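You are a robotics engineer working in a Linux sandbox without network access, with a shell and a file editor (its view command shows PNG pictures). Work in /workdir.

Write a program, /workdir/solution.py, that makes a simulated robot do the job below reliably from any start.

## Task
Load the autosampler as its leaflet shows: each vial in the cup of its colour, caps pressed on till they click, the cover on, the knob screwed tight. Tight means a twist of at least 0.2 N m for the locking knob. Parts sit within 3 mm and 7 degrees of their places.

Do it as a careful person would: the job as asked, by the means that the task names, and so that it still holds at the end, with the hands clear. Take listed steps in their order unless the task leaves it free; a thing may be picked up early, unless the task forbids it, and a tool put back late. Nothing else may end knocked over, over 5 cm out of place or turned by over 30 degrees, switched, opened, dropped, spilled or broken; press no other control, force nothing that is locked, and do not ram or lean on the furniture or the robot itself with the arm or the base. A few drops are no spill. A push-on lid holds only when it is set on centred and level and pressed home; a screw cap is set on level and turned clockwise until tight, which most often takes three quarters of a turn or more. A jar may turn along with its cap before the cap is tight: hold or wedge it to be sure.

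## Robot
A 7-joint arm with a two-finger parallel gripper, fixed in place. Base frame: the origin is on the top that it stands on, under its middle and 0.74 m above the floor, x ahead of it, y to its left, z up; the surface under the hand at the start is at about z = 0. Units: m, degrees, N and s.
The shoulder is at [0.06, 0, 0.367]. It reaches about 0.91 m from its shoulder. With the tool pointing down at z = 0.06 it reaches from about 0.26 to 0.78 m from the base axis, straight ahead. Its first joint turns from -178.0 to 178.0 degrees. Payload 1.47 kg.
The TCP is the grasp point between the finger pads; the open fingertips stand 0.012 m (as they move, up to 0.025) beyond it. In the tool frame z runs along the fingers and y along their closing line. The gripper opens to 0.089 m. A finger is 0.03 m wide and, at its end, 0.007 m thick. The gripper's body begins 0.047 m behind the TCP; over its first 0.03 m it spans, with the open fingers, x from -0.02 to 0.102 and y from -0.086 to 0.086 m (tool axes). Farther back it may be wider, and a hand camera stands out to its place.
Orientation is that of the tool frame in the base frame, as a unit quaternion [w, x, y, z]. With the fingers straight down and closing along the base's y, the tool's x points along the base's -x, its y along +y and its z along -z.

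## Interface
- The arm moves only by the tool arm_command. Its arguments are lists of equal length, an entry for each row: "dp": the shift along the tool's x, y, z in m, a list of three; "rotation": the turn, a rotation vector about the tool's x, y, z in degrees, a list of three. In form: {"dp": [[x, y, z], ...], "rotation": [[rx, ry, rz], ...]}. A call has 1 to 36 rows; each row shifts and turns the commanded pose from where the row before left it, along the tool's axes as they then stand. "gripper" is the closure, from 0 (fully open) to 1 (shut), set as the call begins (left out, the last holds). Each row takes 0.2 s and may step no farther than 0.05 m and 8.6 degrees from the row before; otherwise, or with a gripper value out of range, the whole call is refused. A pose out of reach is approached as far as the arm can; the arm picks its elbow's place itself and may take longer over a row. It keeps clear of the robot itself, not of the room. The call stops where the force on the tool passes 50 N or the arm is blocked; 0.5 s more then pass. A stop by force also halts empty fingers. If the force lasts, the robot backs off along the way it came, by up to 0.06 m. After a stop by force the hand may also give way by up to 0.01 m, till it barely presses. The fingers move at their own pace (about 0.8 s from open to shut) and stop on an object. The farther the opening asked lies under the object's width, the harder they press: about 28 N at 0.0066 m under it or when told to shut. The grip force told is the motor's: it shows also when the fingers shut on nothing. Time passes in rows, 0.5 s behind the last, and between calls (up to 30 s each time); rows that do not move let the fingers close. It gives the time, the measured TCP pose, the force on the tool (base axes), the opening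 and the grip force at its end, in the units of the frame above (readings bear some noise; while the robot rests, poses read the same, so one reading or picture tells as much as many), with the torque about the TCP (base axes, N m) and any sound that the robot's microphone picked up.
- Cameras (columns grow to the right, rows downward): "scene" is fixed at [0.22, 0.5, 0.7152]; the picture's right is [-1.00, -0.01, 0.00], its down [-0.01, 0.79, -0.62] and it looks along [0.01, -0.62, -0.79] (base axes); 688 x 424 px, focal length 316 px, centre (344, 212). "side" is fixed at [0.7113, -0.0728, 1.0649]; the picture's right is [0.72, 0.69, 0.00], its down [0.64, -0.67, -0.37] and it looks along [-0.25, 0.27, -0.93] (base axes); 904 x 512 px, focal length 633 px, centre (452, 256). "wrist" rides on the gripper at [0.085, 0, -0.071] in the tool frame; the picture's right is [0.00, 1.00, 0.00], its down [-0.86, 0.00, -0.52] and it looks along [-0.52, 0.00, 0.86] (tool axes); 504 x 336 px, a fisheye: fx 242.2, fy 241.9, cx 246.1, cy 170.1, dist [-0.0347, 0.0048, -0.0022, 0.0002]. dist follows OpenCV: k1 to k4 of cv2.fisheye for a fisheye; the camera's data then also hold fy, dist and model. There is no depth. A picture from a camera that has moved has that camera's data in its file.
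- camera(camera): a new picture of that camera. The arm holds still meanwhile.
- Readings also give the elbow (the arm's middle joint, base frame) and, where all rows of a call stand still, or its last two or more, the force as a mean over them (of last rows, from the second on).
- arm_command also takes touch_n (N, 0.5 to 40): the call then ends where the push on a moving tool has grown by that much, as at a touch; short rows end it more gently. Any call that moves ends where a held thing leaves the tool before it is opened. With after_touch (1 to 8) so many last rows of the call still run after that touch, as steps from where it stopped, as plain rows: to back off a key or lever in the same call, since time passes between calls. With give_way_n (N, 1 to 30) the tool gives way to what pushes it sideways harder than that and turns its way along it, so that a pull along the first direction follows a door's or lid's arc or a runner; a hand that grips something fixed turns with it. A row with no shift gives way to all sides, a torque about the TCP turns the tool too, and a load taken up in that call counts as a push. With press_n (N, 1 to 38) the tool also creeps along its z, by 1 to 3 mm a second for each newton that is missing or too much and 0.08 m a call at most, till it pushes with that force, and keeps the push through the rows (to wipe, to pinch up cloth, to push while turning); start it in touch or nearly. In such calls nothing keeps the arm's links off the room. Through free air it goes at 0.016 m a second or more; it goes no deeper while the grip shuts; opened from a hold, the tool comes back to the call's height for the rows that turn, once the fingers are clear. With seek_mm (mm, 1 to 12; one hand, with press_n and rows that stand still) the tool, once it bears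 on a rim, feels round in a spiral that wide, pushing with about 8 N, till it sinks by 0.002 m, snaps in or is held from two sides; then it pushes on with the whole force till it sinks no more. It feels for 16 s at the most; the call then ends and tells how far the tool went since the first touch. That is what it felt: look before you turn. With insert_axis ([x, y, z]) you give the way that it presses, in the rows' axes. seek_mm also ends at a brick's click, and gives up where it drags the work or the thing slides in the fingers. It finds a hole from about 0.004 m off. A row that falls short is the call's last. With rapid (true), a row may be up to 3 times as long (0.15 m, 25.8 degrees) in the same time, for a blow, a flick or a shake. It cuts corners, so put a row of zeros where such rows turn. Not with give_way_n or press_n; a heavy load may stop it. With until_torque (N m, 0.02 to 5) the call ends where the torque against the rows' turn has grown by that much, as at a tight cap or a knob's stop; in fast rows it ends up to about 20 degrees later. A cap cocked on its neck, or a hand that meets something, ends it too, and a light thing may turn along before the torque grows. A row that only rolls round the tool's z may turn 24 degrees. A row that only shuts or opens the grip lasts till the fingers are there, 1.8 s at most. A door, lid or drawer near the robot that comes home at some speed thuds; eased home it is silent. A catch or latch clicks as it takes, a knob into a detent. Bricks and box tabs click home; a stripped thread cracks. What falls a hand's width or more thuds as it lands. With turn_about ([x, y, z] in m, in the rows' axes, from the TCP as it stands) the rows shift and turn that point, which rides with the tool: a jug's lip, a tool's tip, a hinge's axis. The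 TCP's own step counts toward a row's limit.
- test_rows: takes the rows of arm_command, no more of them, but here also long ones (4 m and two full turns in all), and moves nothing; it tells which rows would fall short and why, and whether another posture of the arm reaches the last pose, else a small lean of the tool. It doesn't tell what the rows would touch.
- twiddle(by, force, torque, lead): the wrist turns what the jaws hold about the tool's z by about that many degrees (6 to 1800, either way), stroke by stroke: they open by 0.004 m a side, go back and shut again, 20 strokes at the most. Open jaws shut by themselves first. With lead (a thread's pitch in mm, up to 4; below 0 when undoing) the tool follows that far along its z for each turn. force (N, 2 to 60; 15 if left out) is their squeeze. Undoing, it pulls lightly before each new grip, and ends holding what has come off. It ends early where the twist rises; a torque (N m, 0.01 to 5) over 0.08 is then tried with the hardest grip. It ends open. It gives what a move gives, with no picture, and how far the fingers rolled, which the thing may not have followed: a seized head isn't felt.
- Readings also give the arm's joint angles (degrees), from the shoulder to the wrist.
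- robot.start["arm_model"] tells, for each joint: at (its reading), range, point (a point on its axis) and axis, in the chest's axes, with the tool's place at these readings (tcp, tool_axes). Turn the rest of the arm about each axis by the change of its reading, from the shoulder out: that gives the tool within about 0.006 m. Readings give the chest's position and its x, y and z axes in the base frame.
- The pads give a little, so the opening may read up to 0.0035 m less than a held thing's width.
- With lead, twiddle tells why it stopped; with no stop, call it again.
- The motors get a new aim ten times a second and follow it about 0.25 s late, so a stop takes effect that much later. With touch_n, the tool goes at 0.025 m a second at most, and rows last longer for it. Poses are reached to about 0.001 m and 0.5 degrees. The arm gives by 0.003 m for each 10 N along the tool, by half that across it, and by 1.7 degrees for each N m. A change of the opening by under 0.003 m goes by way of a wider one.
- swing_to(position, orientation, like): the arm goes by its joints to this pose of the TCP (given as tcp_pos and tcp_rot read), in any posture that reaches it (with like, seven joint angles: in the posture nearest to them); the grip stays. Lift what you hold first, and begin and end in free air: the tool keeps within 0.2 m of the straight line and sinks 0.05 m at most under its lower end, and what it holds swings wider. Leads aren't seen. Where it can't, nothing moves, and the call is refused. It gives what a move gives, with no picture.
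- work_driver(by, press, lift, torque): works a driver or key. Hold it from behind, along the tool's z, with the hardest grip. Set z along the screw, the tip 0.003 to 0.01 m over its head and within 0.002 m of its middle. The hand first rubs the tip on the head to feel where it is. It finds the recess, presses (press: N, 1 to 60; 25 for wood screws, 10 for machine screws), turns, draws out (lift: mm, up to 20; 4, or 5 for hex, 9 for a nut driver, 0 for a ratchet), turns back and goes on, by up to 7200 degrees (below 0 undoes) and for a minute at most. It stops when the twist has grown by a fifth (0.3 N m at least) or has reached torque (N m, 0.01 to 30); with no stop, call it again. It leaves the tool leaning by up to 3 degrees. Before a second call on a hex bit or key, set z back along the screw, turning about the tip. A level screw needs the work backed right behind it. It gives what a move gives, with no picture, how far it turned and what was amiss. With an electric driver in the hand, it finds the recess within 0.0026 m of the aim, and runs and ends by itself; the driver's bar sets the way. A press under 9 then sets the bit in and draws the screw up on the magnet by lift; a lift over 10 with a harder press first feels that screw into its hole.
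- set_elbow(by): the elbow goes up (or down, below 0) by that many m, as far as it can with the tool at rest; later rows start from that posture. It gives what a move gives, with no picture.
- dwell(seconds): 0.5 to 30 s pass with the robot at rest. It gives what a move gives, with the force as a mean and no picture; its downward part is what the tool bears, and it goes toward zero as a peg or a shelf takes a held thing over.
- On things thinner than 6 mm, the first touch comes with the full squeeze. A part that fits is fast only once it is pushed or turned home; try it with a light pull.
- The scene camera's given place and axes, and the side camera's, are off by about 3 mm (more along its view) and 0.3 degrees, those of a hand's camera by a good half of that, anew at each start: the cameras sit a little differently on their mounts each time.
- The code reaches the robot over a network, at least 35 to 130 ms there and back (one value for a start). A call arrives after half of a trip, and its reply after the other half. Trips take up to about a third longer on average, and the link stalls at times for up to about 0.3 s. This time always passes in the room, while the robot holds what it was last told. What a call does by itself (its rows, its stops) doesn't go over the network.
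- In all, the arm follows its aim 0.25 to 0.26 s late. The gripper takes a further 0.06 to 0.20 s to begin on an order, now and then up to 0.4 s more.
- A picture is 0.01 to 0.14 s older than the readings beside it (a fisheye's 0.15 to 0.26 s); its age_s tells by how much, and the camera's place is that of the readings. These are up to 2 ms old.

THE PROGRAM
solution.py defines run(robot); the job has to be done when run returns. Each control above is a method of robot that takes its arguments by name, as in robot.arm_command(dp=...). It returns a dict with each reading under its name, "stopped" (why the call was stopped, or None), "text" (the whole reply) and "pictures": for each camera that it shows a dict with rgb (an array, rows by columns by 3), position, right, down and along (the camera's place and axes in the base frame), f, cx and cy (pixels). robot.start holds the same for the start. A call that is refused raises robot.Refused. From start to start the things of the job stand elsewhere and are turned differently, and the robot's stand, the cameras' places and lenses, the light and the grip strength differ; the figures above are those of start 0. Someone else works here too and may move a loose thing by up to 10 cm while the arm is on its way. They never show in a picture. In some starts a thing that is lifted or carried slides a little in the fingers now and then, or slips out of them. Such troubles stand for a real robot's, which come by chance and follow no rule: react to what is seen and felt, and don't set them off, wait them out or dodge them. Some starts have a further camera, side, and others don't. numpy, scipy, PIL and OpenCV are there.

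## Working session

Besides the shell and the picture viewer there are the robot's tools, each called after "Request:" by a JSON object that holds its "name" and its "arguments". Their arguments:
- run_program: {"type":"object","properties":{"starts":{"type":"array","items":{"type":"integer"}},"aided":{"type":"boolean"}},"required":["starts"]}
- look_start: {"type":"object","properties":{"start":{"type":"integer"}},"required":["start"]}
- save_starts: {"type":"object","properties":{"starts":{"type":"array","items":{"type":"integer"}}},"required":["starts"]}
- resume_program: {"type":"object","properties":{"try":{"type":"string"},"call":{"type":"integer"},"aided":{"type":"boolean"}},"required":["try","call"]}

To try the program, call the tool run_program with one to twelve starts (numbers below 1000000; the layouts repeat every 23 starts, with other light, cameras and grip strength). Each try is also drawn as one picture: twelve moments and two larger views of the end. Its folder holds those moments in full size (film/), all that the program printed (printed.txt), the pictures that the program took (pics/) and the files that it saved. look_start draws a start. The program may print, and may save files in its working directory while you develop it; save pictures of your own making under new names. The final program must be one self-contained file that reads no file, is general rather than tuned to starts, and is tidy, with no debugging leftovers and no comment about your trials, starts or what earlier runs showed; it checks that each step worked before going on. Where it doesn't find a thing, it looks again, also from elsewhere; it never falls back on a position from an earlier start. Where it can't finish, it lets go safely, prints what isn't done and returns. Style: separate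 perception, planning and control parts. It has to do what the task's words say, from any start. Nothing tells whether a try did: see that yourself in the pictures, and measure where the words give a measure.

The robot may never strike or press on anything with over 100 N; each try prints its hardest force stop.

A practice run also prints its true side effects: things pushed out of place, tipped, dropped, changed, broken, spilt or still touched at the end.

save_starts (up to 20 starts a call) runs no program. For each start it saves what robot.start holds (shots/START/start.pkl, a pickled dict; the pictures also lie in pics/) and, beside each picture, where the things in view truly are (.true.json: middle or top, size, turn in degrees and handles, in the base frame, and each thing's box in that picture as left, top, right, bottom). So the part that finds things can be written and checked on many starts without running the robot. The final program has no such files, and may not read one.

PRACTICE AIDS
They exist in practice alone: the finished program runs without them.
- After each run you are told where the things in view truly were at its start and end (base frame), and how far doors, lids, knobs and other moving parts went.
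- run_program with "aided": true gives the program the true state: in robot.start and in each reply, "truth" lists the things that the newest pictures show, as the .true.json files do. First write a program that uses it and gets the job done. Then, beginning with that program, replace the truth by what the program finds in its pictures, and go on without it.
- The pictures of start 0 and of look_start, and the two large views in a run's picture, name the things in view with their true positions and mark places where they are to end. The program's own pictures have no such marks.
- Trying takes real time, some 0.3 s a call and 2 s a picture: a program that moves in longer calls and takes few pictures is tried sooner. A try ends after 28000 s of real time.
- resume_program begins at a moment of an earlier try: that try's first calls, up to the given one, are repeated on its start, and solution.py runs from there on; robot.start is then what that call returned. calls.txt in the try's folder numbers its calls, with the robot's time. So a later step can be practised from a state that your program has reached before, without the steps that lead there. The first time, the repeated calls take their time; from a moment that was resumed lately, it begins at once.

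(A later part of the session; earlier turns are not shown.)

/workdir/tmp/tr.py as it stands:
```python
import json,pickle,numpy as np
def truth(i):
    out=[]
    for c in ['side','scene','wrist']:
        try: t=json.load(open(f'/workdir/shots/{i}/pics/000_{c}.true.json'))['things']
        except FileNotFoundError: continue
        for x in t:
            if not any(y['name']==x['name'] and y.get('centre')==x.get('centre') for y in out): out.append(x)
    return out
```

```bash
cd /workdir; cat dev/p2*.py
```

```text
# =============================================================================
# Perception: pictures and outline fitting
# =============================================================================

def sample(image, pixels):
    """Interpolated values of an image at an array of pixel positions."""
    flat = np.asarray(pixels, np.float32).reshape(-1, 2)
    rows = len(flat) // 1024 + 1
    padded = np.zeros((rows * 1024, 2), np.float32)
    padded[:len(flat)] = flat
    values = cv2.remap(image, padded.reshape(rows, 1024, 2), None, cv2.INTER_LINEAR)
    return values.reshape(rows * 1024, -1)[:len(flat)].reshape(np.shape(pixels)[:-1] + image.shape[2:])


def behind_boxes(points, eye, boxes):
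    """Whether the line of sight from the eye to each point crosses a box."""
    way = (points - eye)[:, None, :] + 1e-9
    a, b = (boxes[:, 0] - eye) / way, (boxes[:, 1] - eye) / way
    enter, leave = np.minimum(a, b).max(-1), np.maximum(a, b).min(-1)
    return ((enter < leave) & (enter > 0) & (enter < 1)).any(-1)


def behind_solids(points, eye, solids, margin):
    """Whether the line of sight from each point to the eye crosses a cylinder."""
    if not len(solids):
        return np.zeros(len(points), bool)
    solids = np.asarray(solids, float)
    way = (eye - points)[:, None, :] + 1e-9
    a = (solids[:, 3] - margin - points[:, None, 2]) / way[..., 2]
    b = (solids[:, 4] + margin - points[:, None, 2]) / way[..., 2]
    enter, leave = np.maximum(np.minimum(a, b), 0.0), np.minimum(np.maximum(a, b), 1.0)
    offset = points[:, None, :2] - solids[:, :2]
    nearest = np.clip(-(offset * way[..., :2]).sum(-1) / (way[..., :2] ** 2).sum(-1), enter, leave)
    miss = np.linalg.norm(offset + nearest[..., None] * way[..., :2], axis=-1)
    return ((enter < leave) & (miss < solids[:, 2] + margin)).any(-1)


class View:
    """One picture with its camera. A wrist picture also knows the hand in it."""

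    def __init__(self, picture, gap=None, mount_error=np.eye(4)):
        axes = np.array([picture["right"], picture["down"], picture["along"]], float).T
        self.given = frame(picture["position"], Rotation.from_matrix(axes).as_matrix())
        self.pose = self.given @ mount_error
        self.focal = np.array([picture["f"], picture.get("fy", picture["f"])], float)
        self.centre = np.array([picture["cx"], picture["cy"]], float)
        self.lens = np.array(picture["dist"], float) if picture.get("model") == "fisheye" else None
        self.rgb = np.asarray(picture["rgb"], np.float32)
        self.gap = gap

    @property
    def eye(self):
        return self.pose[:3, 3]

    @property
    def tool(self):
        return self.given @ inverse(CAMERA_MOUNT)

    def _distort(self, angle):
        return 1.0 + np.polyval(np.append(self.lens[::-1], 0.0), angle ** 2)

    def project(self, points, pose=None):
        local = apply(inverse(self.pose if pose is None else pose), points)
        if self.lens is None:
            return local[..., :2] / np.maximum(local[..., 2:], 1e-3) * self.focal + self.centre
        radial = np.hypot(local[..., 0], local[..., 1]) + 1e-12
        angle = np.minimum(np.arctan2(radial, local[..., 2]), 1.5)
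        return local[..., :2] * (angle * self._distort(angle) / radial)[..., None] * self.focal + self.centre

    def rays(self, pixels):
        flat = (np.asarray(pixels, float) - self.centre) / self.focal
        radial = np.linalg.norm(flat, axis=-1, keepdims=True) + 1e-12
        if self.lens is None:
            angle = np.arctan(radial)
        else:
            angle = radial
            for _ in range(5):
                angle = radial / self._distort(angle)
        return np.concatenate([flat / radial * np.sin(angle), np.cos(angle)], -1) @ self.pose[:3, :3].T

    def on_plane(self, pixels, height):
        """Where the pixels' rays meet a level plane; far away if they point upward."""
        rays = self.rays(pixels)
        return self.eye + rays * (height - self.eye[2]) / np.minimum(rays[..., 2:], -1e-3)

    def pixel_size(self, point):
        return float(np.linalg.norm(point - self.eye) / self.focal[0])

    def in_frame(self, pixels):
        rows, columns = self.rgb.shape[:2]
        inside = ((pixels > 3) & (pixels < (columns - 4, rows - 4))).all(-1)
        if self.lens is not None:
            inside &= np.linalg.norm(pixels - (columns / 2, rows / 2), axis=-1) < 0.475 * columns
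        return inside

    def sees(self, points, margin=0.002):
        """Whether points are in the frame and not behind the hand, grown by the margin."""
        seen = self.in_frame(self.project(points))
        if self.gap is not None:
            to_tool = inverse(self.tool)
            boxes = hand_boxes(self.gap)[:9] + np.array([-margin, margin])[:, None]
            seen &= ~behind_boxes(apply(to_tool, points), apply(to_tool, self.eye), boxes)
        return seen

    def white(self):
        """The colour of the light, from the pale and nearly grey pixels."""
        colours = self.rgb[::4, ::4].reshape(-1, 3)
        brightness = colours.mean(1)
        grey = colours[np.ptp(colours, axis=1) <= np.maximum(0.3 * brightness, 8.0)]
        return np.median(grey[grey.mean(1) >= np.percentile(grey.mean(1), 80)], 0) + 1.0

    def gradients(self):
        smooth = cv2.GaussianBlur(self.rgb, (0, 0), 0.6)
        return [cv2.Scharr(smooth, -1, dx, 1 - dx) / 32.0 for dx in (1, 0)]

    def edge_field(self):
        """Edge direction as a doubled-angle vector, of length 1 on any clear edge."""
        gx, gy = self.gradients
        xx, yy, xy = (gx * gx).sum(-1), (gy * gy).sum(-1), (gx * gy).sum(-1)
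        floor = max(8.0 * float(np.percentile((xx + yy)[self.rgb.sum(-1) > 60], 35)), 6.0)
        return np.dstack([xx - yy, 2 * xy]) / (xx + yy + floor)[..., None]

    def clutter(self):
        """How much edge of all directions lies round each pixel: high at small things, low along lines."""
        length = cv2.GaussianBlur(np.linalg.norm(self.edge_field, axis=-1), (0, 0), 6.0)
        return length - np.linalg.norm(cv2.GaussianBlur(self.edge_field, (0, 0), 6.0), axis=-1)


def contour(shape, eye, spacing):
    """Points and tangents of the edges that a shape shows to an eye in its frame."""
    points, tangents = [], []
    for x, y, radius, z in shape.rings:
        angles = np.linspace(0, 2 * np.pi, int(np.clip(6.3 * radius / spacing, 10, 90)), endpoint=False)
        outward = np.stack([np.cos(angles), np.sin(angles), 0 * angles], -1)
        points.append((x, y, z) + radius * outward)
        tangents.append(np.cross(UP, outward))
    lines = list(shape.lines)
    for x, y, radius, bottom, top in shape.solids:
        distance = level_distance(eye, (x, y))
        if distance > 1.5 * radius and top - bottom > 0.009:
            for side in (-1, 1):
                angle = bearing(eye[:2] - (x, y)) + side * np.degrees(np.arccos(radius / distance))
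                foot = (x, y, 0.0) + radius * heading(angle)
                lines.append((foot + bottom * UP, foot + top * UP))
    for start, end in np.array(lines, float).reshape(-1, 2, 3):
        seen_length = np.linalg.norm(np.cross(end - start, unit(eye - start)))
        count = int(min(seen_length / spacing, 40))
        points.append(start + ((np.arange(count) + 0.5) / max(count, 1))[:, None] * (end - start))
        tangents.append(np.tile(unit(end - start), (count, 1)))
    points, tangents = np.concatenate(points), np.concatenate(tangents)
    shown = ~behind_solids(points, eye, shape.solids, -0.0008)
    return points[shown], tangents[shown]


def unobstructed(view, points, others, held=False):
    """Which points show in a view, given the other (shape, pose) pairs around."""
    shown = view.sees(points, -0.002 if held else 0.002)
    for shape, pose in others:
        local, eye = apply(inverse(pose), points), apply(inverse(pose), view.eye)
        shown &= ~behind_solids(local, eye, shape.solids, 0.001)
        if shape.boxes:
            shown &= ~behind_boxes(local, eye, np.array(shape.boxes))
    return shown


def outline(shape, pose, view, others=(), held=False):
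    """The visible edge points of a shape, their normals in the picture, and the visible share."""
    spacing = 2.5 * view.pixel_size(apply(pose, shape.height / 2 * UP))
    points, tangents = contour(shape, apply(inverse(pose), view.eye), spacing)
    shown = unobstructed(view, apply(pose, points), others, held)
    points, tangents = points[shown], tangents[shown]
    along = unit(view.project(apply(pose, points + 1e-4 * tangents)) - view.project(apply(pose, points)))
    return points, along[:, ::-1] * (1, -1), float(shown.mean())


def edge_agreement(view, pixels, normals):
    """How well the picture's edges follow an outline: 1 for a full match, 0 for none."""
    doubled = np.stack([normals[:, 0] ** 2 - normals[:, 1] ** 2, 2 * normals[:, 0] * normals[:, 1]], -1)
    return (sample(view.edge_field, pixels) * doubled).sum(-1).mean(-1)


def match(shape, pose, views, shifts=np.zeros((1, 3)), others=(), held=False):
    """Edge agreement of a shape for each shift, averaged over the views that show it."""
    total, weights = np.zeros(len(shifts)), 0.0
    for view in views:
        points, normals, share = outline(shape, pose, view, others, held)
        if share > 0.3 and len(points) > 8:
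            probes = view.project(apply(pose, points) + 0.001 * np.eye(4, 3, -1)[:, None])
            pixels = probes[0] + np.tensordot(shifts / 0.001, probes[1:] - probes[0], 1)
            weight = share * np.sqrt(len(points))
            total += weight * edge_agreement(view, pixels, normals)
            weights += weight
    return total / max(weights, 1e-9)


def nearest_edges(view, pixels, normals, reach):
    """Offset to the best edge along each normal, in pixels, and a weight for it."""
    steps = spread(reach + 0.5, 0.25)
    probes = pixels[:, None] + steps[:, None] * normals[:, None]
    gx, gy = (sample(image, probes) for image in view.gradients)
    nx, ny = normals[:, None, :1], normals[:, None, 1:]
    across = np.linalg.norm(gx * nx + gy * ny, axis=-1)
    along = np.linalg.norm(gx * ny - gy * nx, axis=-1)
    before, middle, after = across[:, :-4], across[:, 2:-2], across[:, 4:]
    peaks = (middle >= before) & (middle >= after) & (middle > 1.5 * along[:, 2:-2])
    merit = peaks * np.sqrt(middle) * np.exp(-(steps[2:-2] / reach) ** 2)
    at = np.arange(len(pixels)), merit.argmax(1)
    bend = np.minimum(before[at] - 2 * middle[at] + after[at], -1e-6)
    offset = steps[2:-2][at[1]] + np.clip(0.25 * (before[at] - after[at]) / bend, -0.5, 0.5)
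    return offset, peaks[at] * middle[at] / (middle[at] + 6.0)


@dataclass
class Unknown:
    """A shape whose pose is sought. Each row of play is a twist by which it may be off."""
    shape: Shape
    pose: np.ndarray
    play: np.ndarray
    others: tuple = ()
    held: bool = False


def play(x=0.0, y=0.0, z=0.0, roll=0.0, pitch=0.0, yaw=0.0):
    rows = np.diag([x, y, z, roll, pitch, yaw])
    return rows[rows.any(1)]


MOUNT_PLAY = play(0.002, 0.002, 0.002, 0.2, 0.2, 0.2)


def fit(unknowns, views, mount_play=play(), reaches=(3.0, 2.0, 1.5, 1.2)):
    """Move the unknowns, and the camera on its mount, until the outlines lie on the edges."""
    starts, cameras = [u.pose for u in unknowns], [view.pose for view in views]
    plays = [u.play for u in unknowns] + [mount_play]
    cuts = np.cumsum([len(rows) for rows in plays])

    def moves(values):
        return [twist(part @ rows) for part, rows in zip(np.split(values, cuts[:-1]), plays)]

    def misses(values, pairs):
        *own, mount = moves(values)
        return np.concatenate([
            ((views[v].project(apply(starts[k] @ own[k], points), cameras[v] @ mount) - edges) * normals).sum(1)
            for k, v, points, normals, edges, _ in pairs])

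    values = np.zeros(cuts[-1])
    for reach in reaches:
        pairs = []
        for (k, unknown), (v, view) in itertools.product(enumerate(unknowns), enumerate(views)):
            points, normals, _ = outline(unknown.shape, unknown.pose, view, unknown.others, unknown.held)
            if len(points) > 5:
                pixels = view.project(apply(unknown.pose, points))
                offsets, weights = nearest_edges(view, pixels, normals, reach)
                pairs.append((k, v, points, normals, pixels + offsets[:, None] * normals, weights))
        if not pairs:
            return
        miss, strength = misses(values, pairs), np.concatenate([pair[-1] for pair in pairs])
        slopes = np.stack([misses(values + 0.01 * row, pairs) - miss for row in np.eye(len(values))], 1) / 0.01
        step = np.zeros_like(values)
        for _ in range(5):
            weights = strength / (1 + ((miss + slopes @ step) / (0.35 * reach)) ** 2)
            weighted = slopes.T * weights
            step = -np.linalg.solve(weighted @ slopes + np.eye(len(values)), weighted @ miss + values)
        values = values + step
        *own, mount = moves(values)
        for unknown, start, move in zip(unknowns, starts, own):
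            unknown.pose = start @ move
        for view, camera in zip(views, cameras):
            view.pose = camera @ mount


def refine(shape, pose, views, rows, others=(), held=False):
    unknown = Unknown(shape, pose, rows, others, held)
    fit([unknown], views)
    return unknown.pose


def slide(shape, pose, views, reach, others=()):
    """The level shift of a shape, within reach, that matches the views best."""
    step = max(1.2 * min(view.pixel_size(pose[:3, 3]) for view in views), reach / 20)
    shifts = grid(spread(reach, step), spread(reach, step), [0.0])
    scores = match(shape, pose, views, shifts, others)
    return shifted(pose, shifts[scores.argmax()]), float(scores.max())


def rough_station(views):
    """Where the dark tray with its white housing best explains the pictures."""
    cell, half = 0.008, 55
    xs, ys = np.arange(-0.7, 1.45, cell), np.arange(-1.3, 1.3, cell)
    points = grid(xs, ys, [0.02])
    evidence = np.zeros(len(points), np.float32)
    for view in views:
        seen = view.sees(points)
        colours = sample(cv2.GaussianBlur(view.rgb, (0, 0), 1.0), view.project(points[seen])) + 5.0
        brightness = colours.mean(1)
        light = brightness > np.percentile(brightness, 75)
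        balanced = colours / np.median(colours[light] / brightness[light, None], 0)
        grey = np.exp(-(np.ptp(balanced, axis=1) / brightness / 0.2) ** 2)
        evidence[seen] += grey * np.tanh(3.0 * np.log(brightness / (0.55 * np.median(brightness[light]))))
    evidence = evidence.reshape(len(xs), len(ys))
    offsets = grid(spread(half * cell, cell), spread(half * cell, cell), [0.0])
    distance = np.hypot(points[:, 0], points[:, 1]).reshape(evidence.shape)
    best = (-np.inf, None)
    for yaw in np.arange(0.0, 360.0, 3.0):
        x, y, _ = (offsets @ turn(z=yaw)).T
        beyond = np.maximum.reduce([TRAY[0] - x, x - TRAY[1], TRAY[2] - y, y - TRAY[3]])
        template = np.where(beyond < 0, -1.0, (beyond < 0.05) * 1.0)
        template[np.maximum(abs(x), abs(y)) < HOUSING_HALF] = 3.0
        side = int(np.sqrt(len(template)))
        scores = cv2.filter2D(evidence, -1, template.reshape(side, side).astype(np.float32),
                              borderType=cv2.BORDER_CONSTANT)
        scores[(distance < 0.25) | (distance > 0.9)] = -np.inf
        i, j = np.unravel_index(scores.argmax(), scores.shape)
        if scores[i, j] > best[0]:
            best = (scores[i, j], frame([xs[i], ys[j], 0.0], turn(z=yaw)))
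    return best[1]
```

```bash
cd /workdir; cat dev/p3*.py; cat tmp/d3.py tmp/g3.py tmp/lg.sh
```

```text
# =============================================================================
# Perception: finding the parts
# =============================================================================

FAIR_MATCH, CLOSE_MATCH, GOOD_MATCH = 0.30, 0.38, 0.50


@dataclass(eq=False)
class Part:
    kind: str
    pose: np.ndarray
    score: float = 1.0
    colour: str = ""

    def __str__(self):
        return f"{self.colour} {self.kind}".strip()

    @property
    def shape(self):
        return SHAPES[self.kind]

    @property
    def label(self):
        return self.kind, self.colour

    @property
    def middle(self):
        return apply(self.pose, self.shape.height / 2 * UP)

    @property
    def lean(self):
        """0 if it stands, 90 if it lies on its side, 180 if it is upside down."""
        return 90.0 * round(angle_between(self.pose[:3, 2], UP) / 90.0)

    def distance_to(self, point):
        """Level distance from a point to the part's side."""
        ends = apply(self.pose, np.outer(np.linspace(0.2, 0.8, 3), self.shape.height * UP))
        return min(level_distance(point, end) for end in ends) - self.shape.radius

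    def apart_from(self, others):
        return all(min(other.distance_to(self.middle) / self.shape.radius,
                       self.distance_to(other.middle) / other.shape.radius) > 0.7 for other in others)


def solids_of(parts, near=None):
    """(shape, pose) pairs of the parts, or of those that are close to a point."""
    return [(part.shape, part.pose) for part in parts if near is None or part.distance_to(near) < 0.1]


def fixtures(station):
    return [(HOUSING, station), (DRIVE, station), (STAND, np.eye(4))]


def floor_under(station, points):
    """Height of what a thing stands on: the bench, the tray or the housing."""
    x, y, _ = apply(inverse(station), points).T
    on_tray = (x > TRAY[0]) & (x < TRAY[1]) & (y > TRAY[2]) & (y < TRAY[3])
    return np.select([np.maximum(abs(x), abs(y)) < HOUSING_HALF, on_tray], [HOUSING_TOP, TRAY_FLOOR], 0.0)


def on_floor(station, point):
    return np.array([point[0], point[1], float(floor_under(station, point))])


def resting(shape, spot, lean=0.0, yaw=0.0):
    """Pose of a shape over a spot on the floor; on its side, its top points toward yaw."""
    rise = shape.radius if lean == 90.0 else shape.height / 2
    return frame(spot + rise * UP, turn(z=yaw) @ turn(y=lean)) @ frame(-shape.height / 2 * UP)


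def floor_play(part, reach=0.002):
    """The ways in which a part can move while it rests on the floor."""
    to_part = part.pose[:3, :3].T
    rows = [np.r_[to_part @ (reach * way), 0, 0, 0] for way in np.eye(3)[:2]]
    if part.lean == 90.0 or part.kind == "carousel":
        rows.append(np.r_[0, 0, 0, to_part @ (5.0 * UP)])
    return np.array(rows)


def nearest_views(views, point, count=5):
    showing = [view for view in views if view.sees(point[None])[0]]
    return sorted(showing, key=lambda view: view.pixel_size(point))[:count]


def skin_colour(skin, pose, views, others=()):
    """Hue, saturation and brightness of the points of a skin that face the cameras."""
    outward = np.array([heading(angle) for angle in range(0, 360, 15)])
    points = apply(pose, np.concatenate([radius * outward + z * UP for radius, z, _ in skin]))
    normals = np.concatenate([np.tile(UP, (24, 1)) if up else outward for _, _, up in skin]) @ pose[:3, :3].T
    colours = [np.zeros((0, 3))]
    for view in nearest_views(views, points.mean(0)):
        shown = ((unit(view.eye - points) * normals).sum(1) > 0.35) & unobstructed(view, points, others)
        colours.append(sample(view.rgb, view.project(points[shown])) / view.white)
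    colours = np.concatenate(colours)
    if not len(colours):
        return np.nan, np.nan, np.nan
    hue, saturation, brightness = colorsys.rgb_to_hsv(*np.median(colours, 0) + 1e-3)
    return 360.0 * hue, saturation, brightness


def looks(colour, reading):
    """Whether a reading of skin_colour goes with a colour's name."""
    hue, saturation, brightness = reading
    if colour == "white":
        return saturation < 0.25 and brightness > 0.3
    return saturation >= 0.25 and abs(wrap(hue - HUES[colour])) < (12.0 if HUES[colour] < 60 else 25.0)


def colour_of(part, views, others):
    """The name of a small part's colour, or None if the kit has no such part."""
    reading = skin_colour(part.shape.skin, part.pose, views, others)
    names = {colour for kind, colour in KIT if kind == part.kind and looks(colour, reading)}
    if names >= {"brown", "orange"}:
        return "brown" if skin_colour(VIAL_NECK, part.pose, views, others)[1] > 0.22 else "orange"
    return min(names, key=lambda name: abs(wrap(reading[0] - HUES.get(name, 0))), default=None)


def turned_to_white(carousel, views, others=()):
    """The carousel's pose turned by whole cups so that their colours agree, and how many do."""
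    readings = [skin_colour(CUP_SKIN, carousel @ frame(place), views, others) for place in CUP_PLACES]
    counts = [sum(looks(colour, readings[(k + first) % 8]) for k, colour in enumerate(CUP_COLOURS))
              for first in range(8)]
    return carousel @ frame(rotation=turn(z=45.0 * np.argmax(counts))), max(counts)


class Search:
    """Looks for parts on the floor round a point, in a set of views."""
    CELL = 0.004

    def __init__(self, views, station, known, middle, reach):
        self.views, self.station, self.known = views, station, list(known)
        steps = spread(reach, self.CELL)
        self.points = middle * (1, 1, 0) + grid(steps, steps, [0.0])
        self.points[:, 2] = floor_under(station, self.points)
        self.clutter = self._clutter().reshape(len(steps), -1)

    def _clutter(self):
        x, y, _ = apply(inverse(self.station), self.points).T
        free = (x > BENCH[0]) & (x < BENCH[1]) & (y > BENCH[2]) & (y < BENCH[3])
        free &= (y < LEAFLET_FOOT) | (x < LEAFLET_X[0]) | (x > LEAFLET_X[1])
        probes, total, weights = self.points + 0.012 * UP, np.zeros(len(free)), np.zeros(len(free))
        for view in self.views:
            distance = np.linalg.norm(probes - view.eye, axis=1)
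            near = np.flatnonzero(free & (distance < 0.55))
            near = near[unobstructed(view, probes[near], fixtures(self.station))]
            total[near] += sample(view.clutter, view.project(probes[near])) / distance[near] ** 3
            weights[near] += 1.0 / distance[near] ** 3
        return total / np.maximum(weights, 1e-9)

    def _spots(self, values, least, spacing):
        """The peaks of a map, from the highest down, that no known part explains."""
        values = values.flatten()
        while values.max() > least:
            spot = self.points[values.argmax()]
            values[np.linalg.norm((self.points - spot)[:, :2], axis=1) < spacing] = 0.0
            if all(part.distance_to(spot) > 0.004 for part in self.known):
                yield spot

    def _others(self, spot):
        return fixtures(self.station) + solids_of(self.known, spot)

    def try_at(self, kind, spot, lean=0.0, yaws=(0.0,), reach=0.012):
        """The best fit of a part that rests near a spot."""
        shape, views = SHAPES[kind], nearest_views(self.views, spot + 0.012 * UP)
        if not views:
            return Part(kind, frame(spot), 0.0)
        pose, score = max((slide(shape, resting(shape, spot, lean, yaw), views, reach, self._others(spot))
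                           for yaw in yaws), key=lambda found: found[1])
        part = Part(kind, pose, score)
        found = on_floor(self.station, part.middle)
        if abs(found[2] - spot[2]) > 0.001 and reach > 0.008:
            return self.try_at(kind, found, lean, yaws, 0.008)
        return part

    def _polish(self, part):
        views, others = nearest_views(self.views, part.middle), self._others(part.middle)
        part.pose = refine(part.shape, part.pose, views, floor_play(part), others)
        part.score = float(match(part.shape, part.pose, views, others=others)[0])
        if part.kind == "carousel":
            part.pose, agreeing = turned_to_white(part.pose, views, others)
            part.score *= agreeing >= 5
        return part

    def _accept(self, fits, wanted, least):
        """Take the best fits that are wanted and leave each other room."""
        fits, likely = sorted(fits, key=lambda fitted: -fitted.score), list(self.known)
        for part in fits:
            if part.score > FAIR_MATCH and part.apart_from(likely):
                likely.append(part)
        for part in fits:
            if part.score > least and part.apart_from(self.known):
                if part.shape.skin:
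                    others = solids_of([other for other in likely if part.apart_from([other])], part.middle)
                    part.colour = colour_of(part, self.views, fixtures(self.station) + others)
                if part.label in wanted:
                    wanted.remove(part.label)
                    self.known.append(part)

    def _fits(self, kind, spots, *pose_range):
        fits = (self.try_at(kind, spot, *pose_range) for spot in spots)
        return [self._polish(part) for part in fits if part.score > 0.2]

    def _smoothed(self, width):
        return cv2.GaussianBlur(self.clutter, (0, 0), width / self.CELL)

    def find(self, labels):
        """The parts with these (kind, colour) labels that show."""
        wanted, before, fits = list(labels), len(self.known), []
        if ("carousel", "") in wanted:
            spots = itertools.islice(self._spots(self._smoothed(0.03), 0.1, 0.04), 4)
            self._accept(self._fits("carousel", spots, 0.0, np.arange(0.0, 45.0, 7.5), 0.03), wanted, 0.2)
        if ("cover", "") in wanted:
            spots = self._spots(self.clutter, 0.2, 0.016)
            self._accept(self._fits("cover", spots, 0.0, [bearing(self.station[:3, 0])]), wanted, FAIR_MATCH)
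        for kind in {kind for kind, colour in wanted if colour}:
            fits += self._fits(kind, self._spots(self.clutter, 0.32, 0.016))
        self._accept(fits, wanted, GOOD_MATCH)
        for kind in {kind for kind, colour in wanted if colour}:
            spots = itertools.islice(self._spots(self._smoothed(SHAPES[kind].height / 4), 0.15, 0.025), 12)
            fits += self._fits(kind, spots, 90.0, np.arange(0.0, 360.0, 20.0), 0.02)
        self._accept(fits, wanted, FAIR_MATCH)
        return self.known[before:]


def locate_station(rough, views):
    """The station's pose from wrist views round the spindle, which also tell how the camera sits."""
    turned = (rough @ frame(rotation=turn(z=yaw)) for yaw in spread(3.0, 1.5))
    station = max((slide(STATION, pose, views[:1], 0.016) for pose in turned), key=lambda found: found[1])[0]
    station = refine(STATION, station, views[:1], play(0.003, 0.003, yaw=1.5))
    drive = Unknown(DRIVE, station, play(0.003, 0.003, yaw=0.3))
    fit([drive], views, MOUNT_PLAY, reaches=(4.0, 3.0, 3.0, 2.0, 1.5, 1.2, 1.2))
    return drive.pose, float(match(DRIVE, drive.pose, views)[0])


def calibrate(station, parts, views):
    """Refine the station, the parts and the camera's mount together; gives the station."""
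    firm = [part for part in parts if part.kind != "vial" and part.score > 0.4]
    unknowns = [Unknown(DRIVE, station, play(0.002, 0.002, yaw=0.3))]
    unknowns += [Unknown(part.shape, part.pose, floor_play(part), fixtures(station)) for part in firm]
    fit(unknowns, views, MOUNT_PLAY, reaches=(2.0, 1.5, 1.2))
    for part, unknown in zip(firm, unknowns[1:]):
        part.pose = unknown.pose
    return unknowns[0].pose


def refit(part, pose, views, others, reach):
    """The part, fitted near a pose at the same height."""
    seen = replace(part, pose=slide(part.shape, pose, views, reach, others)[0])
    seen.pose = refine(part.shape, seen.pose, views, floor_play(seen), others)
    seen.score = float(match(part.shape, seen.pose, views, others=others)[0])
    return seen


def centre_mark(part, view):
    """How clearly a ring shows in the middle of the end that faces the camera."""
    z = part.shape.height * (apply(inverse(part.pose), view.eye)[2] > 0)
    return float(match(Shape((), ((0, 0, CENTRE_MARK, z),)), part.pose, [view])[0])


def right_way_round(part, view, others):
    """The part as it was fitted, or end over end if the view tells so."""
    other = replace(part, pose=part.pose @ frame(part.shape.height * UP, turn(x=180.0)))
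    if part.kind == "vial":
        other = refit(other, other.pose, [view], others, 0.004)
        return other if part.lean == 90.0 and other.score > part.score + 0.05 else part
    facing = unit(view.eye - part.middle) @ part.pose[:3, 2]
    top_shows = (centre_mark(part, view) > 0.65) == (part.kind == "cap")
    return other if abs(facing) > 0.35 and top_shows != (facing > 0) else part


def confirm(part, view, others, reach=0.005):
    """The part, fitted anew, if the view shows it near where it was; else None."""
    seen = refit(part, part.pose, [view], others, reach)
    if not part.colour:
        return seen if seen.score > FAIR_MATCH else None
    seen = right_way_round(seen, view, others)
    side_shows = 25.0 < angle_between(view.eye - seen.middle, seen.pose[:3, 2]) < 155.0
    colour = colour_of(seen, [view], others) if side_shows or part.kind != "vial" else None
    return seen if seen.score > CLOSE_MATCH and colour in (None, part.colour) else None


def check_held(part, view, others):
    """The pose in the tool frame of a part that the fingers have just closed on, and its match.

    The pads centre it. A small part is better placed by the earlier look from above, unless it has moved.
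    """
    held = inverse(view.tool) @ part.pose
    held[1, 3] = 0.0
    pose = refine(part.shape, view.tool @ held, [view], floor_play(part, 0.001), others, True)
    score = float(match(part.shape, pose, [view], others=others, held=True)[0])
    if not part.colour or part.lean == 90.0 or level_distance(pose[:3, 3], (view.tool @ held)[:3, 3]) > 0.002:
        held = inverse(view.tool) @ pose
    return held @ frame(rotation=turn(z=bearing(held[1, :3]) - 90.0)) if part.colour else held, score


def measure_held(part, held, view, others):
    """The pose in the tool frame of a held part that may have slid between the pads, and its match."""
    tool = view.tool
    shifts = grid(spread(0.006, 0.0006), [0.0], spread(0.012, 0.0006))
    doubt = 4.0 * np.linalg.norm(shifts, axis=1)
    best = (-np.inf, held)
    for pitch in spread(24.0, 4.0):
        turned = frame(rotation=turn(y=pitch)) @ held
        scores = match(part.shape, tool @ turned, [view], shifts @ tool[:3, :3].T, others, True)
        scores -= doubt + 0.003 * abs(pitch)
        if scores.max() > best[0]:
            best = (scores.max(), shifted(turned, shifts[scores.argmax()]))
    to_part = best[1][:3, :3].T
    rows = [np.r_[to_part @ shift, 0, 0, 0] for shift in np.diag([0.001, 0.0003, 0.001])]
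    rows.append(np.r_[0, 0, 0, to_part @ (0.0, 1.5, 0.0)])
    if part.kind == "carousel":
        rows.append(np.r_[0, 0, 0, 2.0 * UP])
    pose = refine(part.shape, tool @ best[1], [view], np.array(rows), others, True)
    return inverse(tool) @ pose, float(match(part.shape, pose, [view], others=others, held=True)[0])


exec(open('/workdir/dev/devutil.py').read())
import multiprocessing as mp
R=pickle.load(open('tmp/scene.pkl','rb'))
class Rb: pass
def one(i):
    rb=Rb(); rb.start=pickle.load(open(f'shots/{i}/start.pkl','rb'))
    j=Job.__new__(Job); j.arm=Arm(rb); j.station,_,P=R[i]; j.loose=[Part(*p) for p in P]; j.fitted={}; j.carried=None
    out=[]; t=time.time(); cur=None
    for p in j.loose:
        if p.kind=='cover': p.pose=frame(p.pose[:3,3],j.station[:3,:3])
    for slot in SLOTS:
        part=min((p for p in j.loose if p.label==slot.label),key=lambda p:level_distance(p.middle,j.station[:3,3]))
        tool,lean=j.choose_grasp(part,j.seat(slot))
        r=level_distance(part.middle,SHOULDER)
        if tool is None: out.append(f'NOGRASP {part} r{r:.2f}'); j.loose.remove(part); part.pose=j.seat(slot); j.fitted[slot]=part; continue
        g,c=widest_gap(j.surroundings(),tool,part)
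        if cur is not None and plan_route(j.arm.kinematics,j.surroundings(),cur,backed_off(tool,HOVER),hand_points(round(g,3))[::3]) is None: out.append(f'NOPATH to {part}')
        if abs(tilt_of(tool))>29 or c<0.005 or (not part.colour and (lean is not None or abs(tilt_of(tool))>1)): out.append(f'{part} r{r:.2f} t{tilt_of(tool):.0f} c{c*1e3:.0f} {lean}')
        j.loose.remove(part); held=inverse(tool)@part.pose
        if lean is not None:
            if plan_route(j.arm.kinematics,j.surroundings(),tool,tool_pose([0.45,0,0.15],0,tilt_of(tool)),np.concatenate([hand_points(0.023)[::3],apply(held,shape_points(part.shape))])) is None: out.append(f'NOWAYOUT {part}')
            sp=free_spots(j.station,j.parts(),part)
            if not sp: out.append('NOSPOT')
            part.pose=resting(part.shape,sp[0]); tool=grasp_pose(part,azimuth(sp[0]),0); held=inverse(tool)@part.pose
        rise=ENTRY[slot.kind]-HOME[slot.kind]+0.008
        rel=plan_release(j.arm.kinematics,j.surroundings(),part,held,[(0,j.seat(slot)@frame(rotation=turn(z=y))) for y in (EVERY_YAW if part.colour else [0])],rise)
        if rel is None: out.append(f'NOREL {slot}')
        else:
            body=np.concatenate([hand_points(0.023)[::3],apply(held,shape_points(part.shape))])
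            if plan_route(j.arm.kinematics,j.surroundings(),tool,raised(rel,rise),body) is None: out.append(f'NOPATH with {part}')
            cur=raised(rel,0.045)
        part.pose=j.seat(slot); j.fitted[slot]=part
    print(i,'%.0fs'%(time.time()-t),'R%.2f'%level_distance(j.station[:3,3],SHOULDER),'; '.join(out),flush=True)
ids=[int(a) for a in sys.argv[1:]] or range(23)
with mp.Pool(2) as pool: pool.map(one,ids,1)
exec(open('/workdir/dev/devutil.py').read())
R=pickle.load(open('tmp/scene.pkl','rb'))
class Rb: pass
def job(i):
    rb=Rb(); rb.start=pickle.load(open(f'shots/{i}/start.pkl','rb'))
    j=Job.__new__(Job); j.arm=Arm(rb); j.station,_,P=R[i]; j.loose=[Part(*p) for p in P]; j.fitted={}; j.carried=None
    return j
j=job(4); K=j.arm.kinematics
for slot in SLOTS[:4]:
    part=min((p for p in j.loose if p.label==slot.label),key=lambda p:level_distance(p.middle,j.station[:3,3])); j.loose.remove(part); part.pose=j.seat(slot); j.fitted[slot]=part
part=[p for p in j.loose if p.label==('vial','green')][0]; print(part.middle)
tool,lean=j.choose_grasp(part,j.seat(SLOTS[4])); print(tool[:3,3],roll_of(tool),tilt_of(tool),lean)
j.loose.remove(part); held=inverse(tool)@part.pose
sp=free_spots(j.station,j.parts(),part); print(sp)
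places=[(5.*r,resting(part.shape,s,0,y)) for r,s in enumerate(sp) for y in EVERY_YAW[::2]]
S=j.surroundings()
rel=plan_release(K,S,part,held,places,HOVER); print(rel[:3,3],roll_of(rel),tilt_of(rel),K.solve([rel,raised(rel,HOVER)]))
body=np.concatenate([hand_points(0.022)[::3],apply(held,shape_points(part.shape))])
goal=raised(rel,0.025)
def slack(tools):
    points=np.concatenate([apply(t,body) for t in tools]); return min(S.over_floor(points)-0.06,S.clearance(points),0.022)
print([round(slack([raised(goal,d)]),3) for d in np.arange(0,.2,.015)]); print(K.solve([raised(goal,d) for d in np.arange(0,.2,.015)])[1])
print([round(slack([raised(tool,d)]),3) for d in np.arange(0,.2,.015)]); print(K.solve([raised(tool,d) for d in np.arange(0,.2,.015)])[1])
print(plan_route(K,S,tool,goal,body) is None)
print('reach map: tilt x radius, best margin over rolls / margin at roll 0')
for tilt in (-60,-45,-38,0,30,45,52,60,70):
    row=[]
    for r in np.arange(0.1,0.91,0.05):
        T=[tool_pose(SHOULDER+r*heading(-20)+0.03*UP,-20+roll,tilt) for roll in spread(150,15)]
        m=np.minimum(K.solve(T)[1],K.solve([backed_off(t,HOVER) for t in T])[1]); row.append('%3d/%3d'%(m.max(),m[10]))
    print('%3d'%tilt,' '.join(row))
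print('   ',' '.join('%7.2f'%r for r in np.arange(0.1,0.91,0.05))); print(np.degrees(K.limits))
#!/bin/sh
sed "s/{'stopped in row \([0-9]*\)': .the force on the tool changed by as much.*/TOUCH \1/; s/'stopped in row [0-9]*': .the force on the tool changed by as much.*/TOUCH/; s/; the commanded pose is now the measured one//; s/arm_c //; s/  */ /g" $1/log.txt | cut -c1-${2:-260}
```

```bash
cd /workdir; grep -n -A12 "^def widest_gap" old/dev_021/p4_plan.py; cat dev/devutil.py | head -60; cat tmp/g4.py; ls runs | tail -8
```

```text
281:def widest_gap(surroundings, tool, part):
282-    """The opening that keeps the fingers clearest, and its clearance."""
283-    line = [backed_off(tool, distance) for distance in (0.0, 0.015, 0.035, HOVER)]
284-    gaps = GRIP_WIDTH[part.kind] + np.array([0.017, 0.011, 0.007])
285-    clearances = [surroundings.hand_clearance(line, gap) for gap in gaps]
286-    return gaps[np.argmax(clearances)], max(clearances)
287-
288-
289-def plan_grasp(kinematics, surroundings, part, ways, seat=None):
290-    """The best grasp of some (yaw, tilt) ways. With a seat, the same grasp has to reach that as well."""
291-    options = []
292-    for yaw, tilt in ways:
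293-        tool = grasp_pose(part, yaw, tilt)
import sys,json,glob,pickle,time,os,subprocess
sys.path.insert(0,'/workdir/tmp')
from mont import mont
for _f in sorted(glob.glob('/workdir/dev/p[0-9]_*.py')): exec(compile(open(_f).read(),_f,'exec'))
np.set_printoptions(precision=4,suppress=True,linewidth=170)
def loadpic(path):
    d=json.load(open(path[:-4]+'.json')); d['rgb']=cv2.imread(path)[...,::-1].copy(); return d
def draw(view,items,scale=2,crop=None):
    im=cv2.resize(np.clip(view.rgb,0,255).astype(np.uint8)[...,::-1],None,fx=scale,fy=scale,interpolation=cv2.INTER_CUBIC)
    for it in items:
        s,p=it[:2]
        pts,_,_=outline(s,p,view,held=len(it)>2 and it[2] is True)
        if len(pts)==0: continue
        uv=(view.project(apply(p,pts))+0.5)*scale-0.5
        for u in uv: cv2.circle(im,(int(u[0]*16),int(u[1]*16)),12,(255,0,255),-1,cv2.LINE_AA,4)
        if len(it)>2 and isinstance(it[2],str): cv2.putText(im,it[2],(int(uv[:,0].max()),int(uv[:,1].min())),0,0.45,(0,255,255),1)
    if crop is not None:
        c=((view.project(np.array(crop[0]))+0.5)*scale).astype(int); h=crop[1]
        im=cv2.copyMakeBorder(im,h,h,h,h,0)[max(c[1],0):max(c[1],0)+2*h,max(c[0],0):max(c[0],0)+2*h]
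        if im.shape[:2]!=(2*h,2*h): im=np.zeros((2*h,2*h,3),np.uint8)
    return im
from tr import truth
def true_station(i):
    cov=[x for x in truth(i%23) if x['name']=='carousel cover'][0]
    return frame(cov['centre'][:2]+[0],turn(z=cov['yaw']))@frame([-0.195,-0.025,0])
def load_run(d):
    meta=[json.loads(l) for l in open(d+'/views.jsonl')]
    p=d+'/pics' if os.path.isdir(d+'/pics') else d
    f=sorted(glob.glob(p+'/*wrist.png'))
    if f and f[0].endswith('000_wrist.png'): f=f[1:]
    V=[View(loadpic(x),m['gap'],np.array(m['mount'])) for x,m in zip(f,meta)]
    return V
def start_views(i):
    return [View(loadpic(x),0.089 if 'wrist' in x else None) for x in sorted(glob.glob(f'/workdir/data/s{i}/000_*.png'))]
exec(open('/workdir/dev/devutil.py').read())
class Rb: pass
def job_from_run(d,n0=1,n1=6,n2=16):
    V=load_run(d); rb=Rb(); rb.start=pickle.load(open('shots/4/start.pkl','rb'))
    j=Job.__new__(Job); j.arm=Arm(rb); j.fitted={}; j.carried=None; j.lost_near=None
    st=rough_station([View(loadpic(x),0.089 if 'wrist' in x else None) for x in sorted(glob.glob(d+'/pics/000_*.png'))] or V[:6])
    j.station,_=locate_station(st,V[n0:n1]); j.loose=Search(V[n0:n2],j.station,[],j.station[:3,3],0.8).find(KIT)
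    return j
if __name__=='__main__':
    j=job_from_run('runs/021_start50'); K=j.arm.kinematics; print(j.station[:3,3],len(j.loose))
    for slot in SLOTS[:4]:
        part=min((p for p in j.loose if p.label==slot.label),key=lambda p:level_distance(p.middle,j.station[:3,3])); j.loose.remove(part); part.pose=j.seat(slot); j.fitted[slot]=part
    part=[p for p in j.loose if p.label==('vial','green')][0]; print(part.middle)
    tool,lean=j.choose_grasp(part,j.seat(SLOTS[4])); print(tool[:3,3],roll_of(tool),tilt_of(tool),lean)
    j.loose.remove(part); held=inverse(tool)@part.pose
    sp=free_spots(j.station,j.parts(),part); print(sp)
    places=[(5.*r,resting(part.shape,s,0,y)) for r,s in enumerate(sp) for y in EVERY_YAW[::2]]
    S=j.surroundings()
    rel=plan_release(K,S,part,held,places,HOVER); print(rel[:3,3],roll_of(rel),tilt_of(rel),K.solve([rel,raised(rel,HOVER)]))
    body=np.concatenate([hand_points(0.022)[::3],apply(held,shape_points(part.shape))])
    goal=raised(rel,0.025)
    print(plan_route(K,S,tool,goal,body) is None)
    for g in (goal,raised(goal,0.06)):
        a=sweep(raised(tool,.09),g,0,1,0); print(np.round(K.solve(a)[1]), np.round(K.solve(a)[0][-3:]))
024_start104
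024_start105
024_start106
024_start107
024_start108
024_start109
024_start110
024_start111
```

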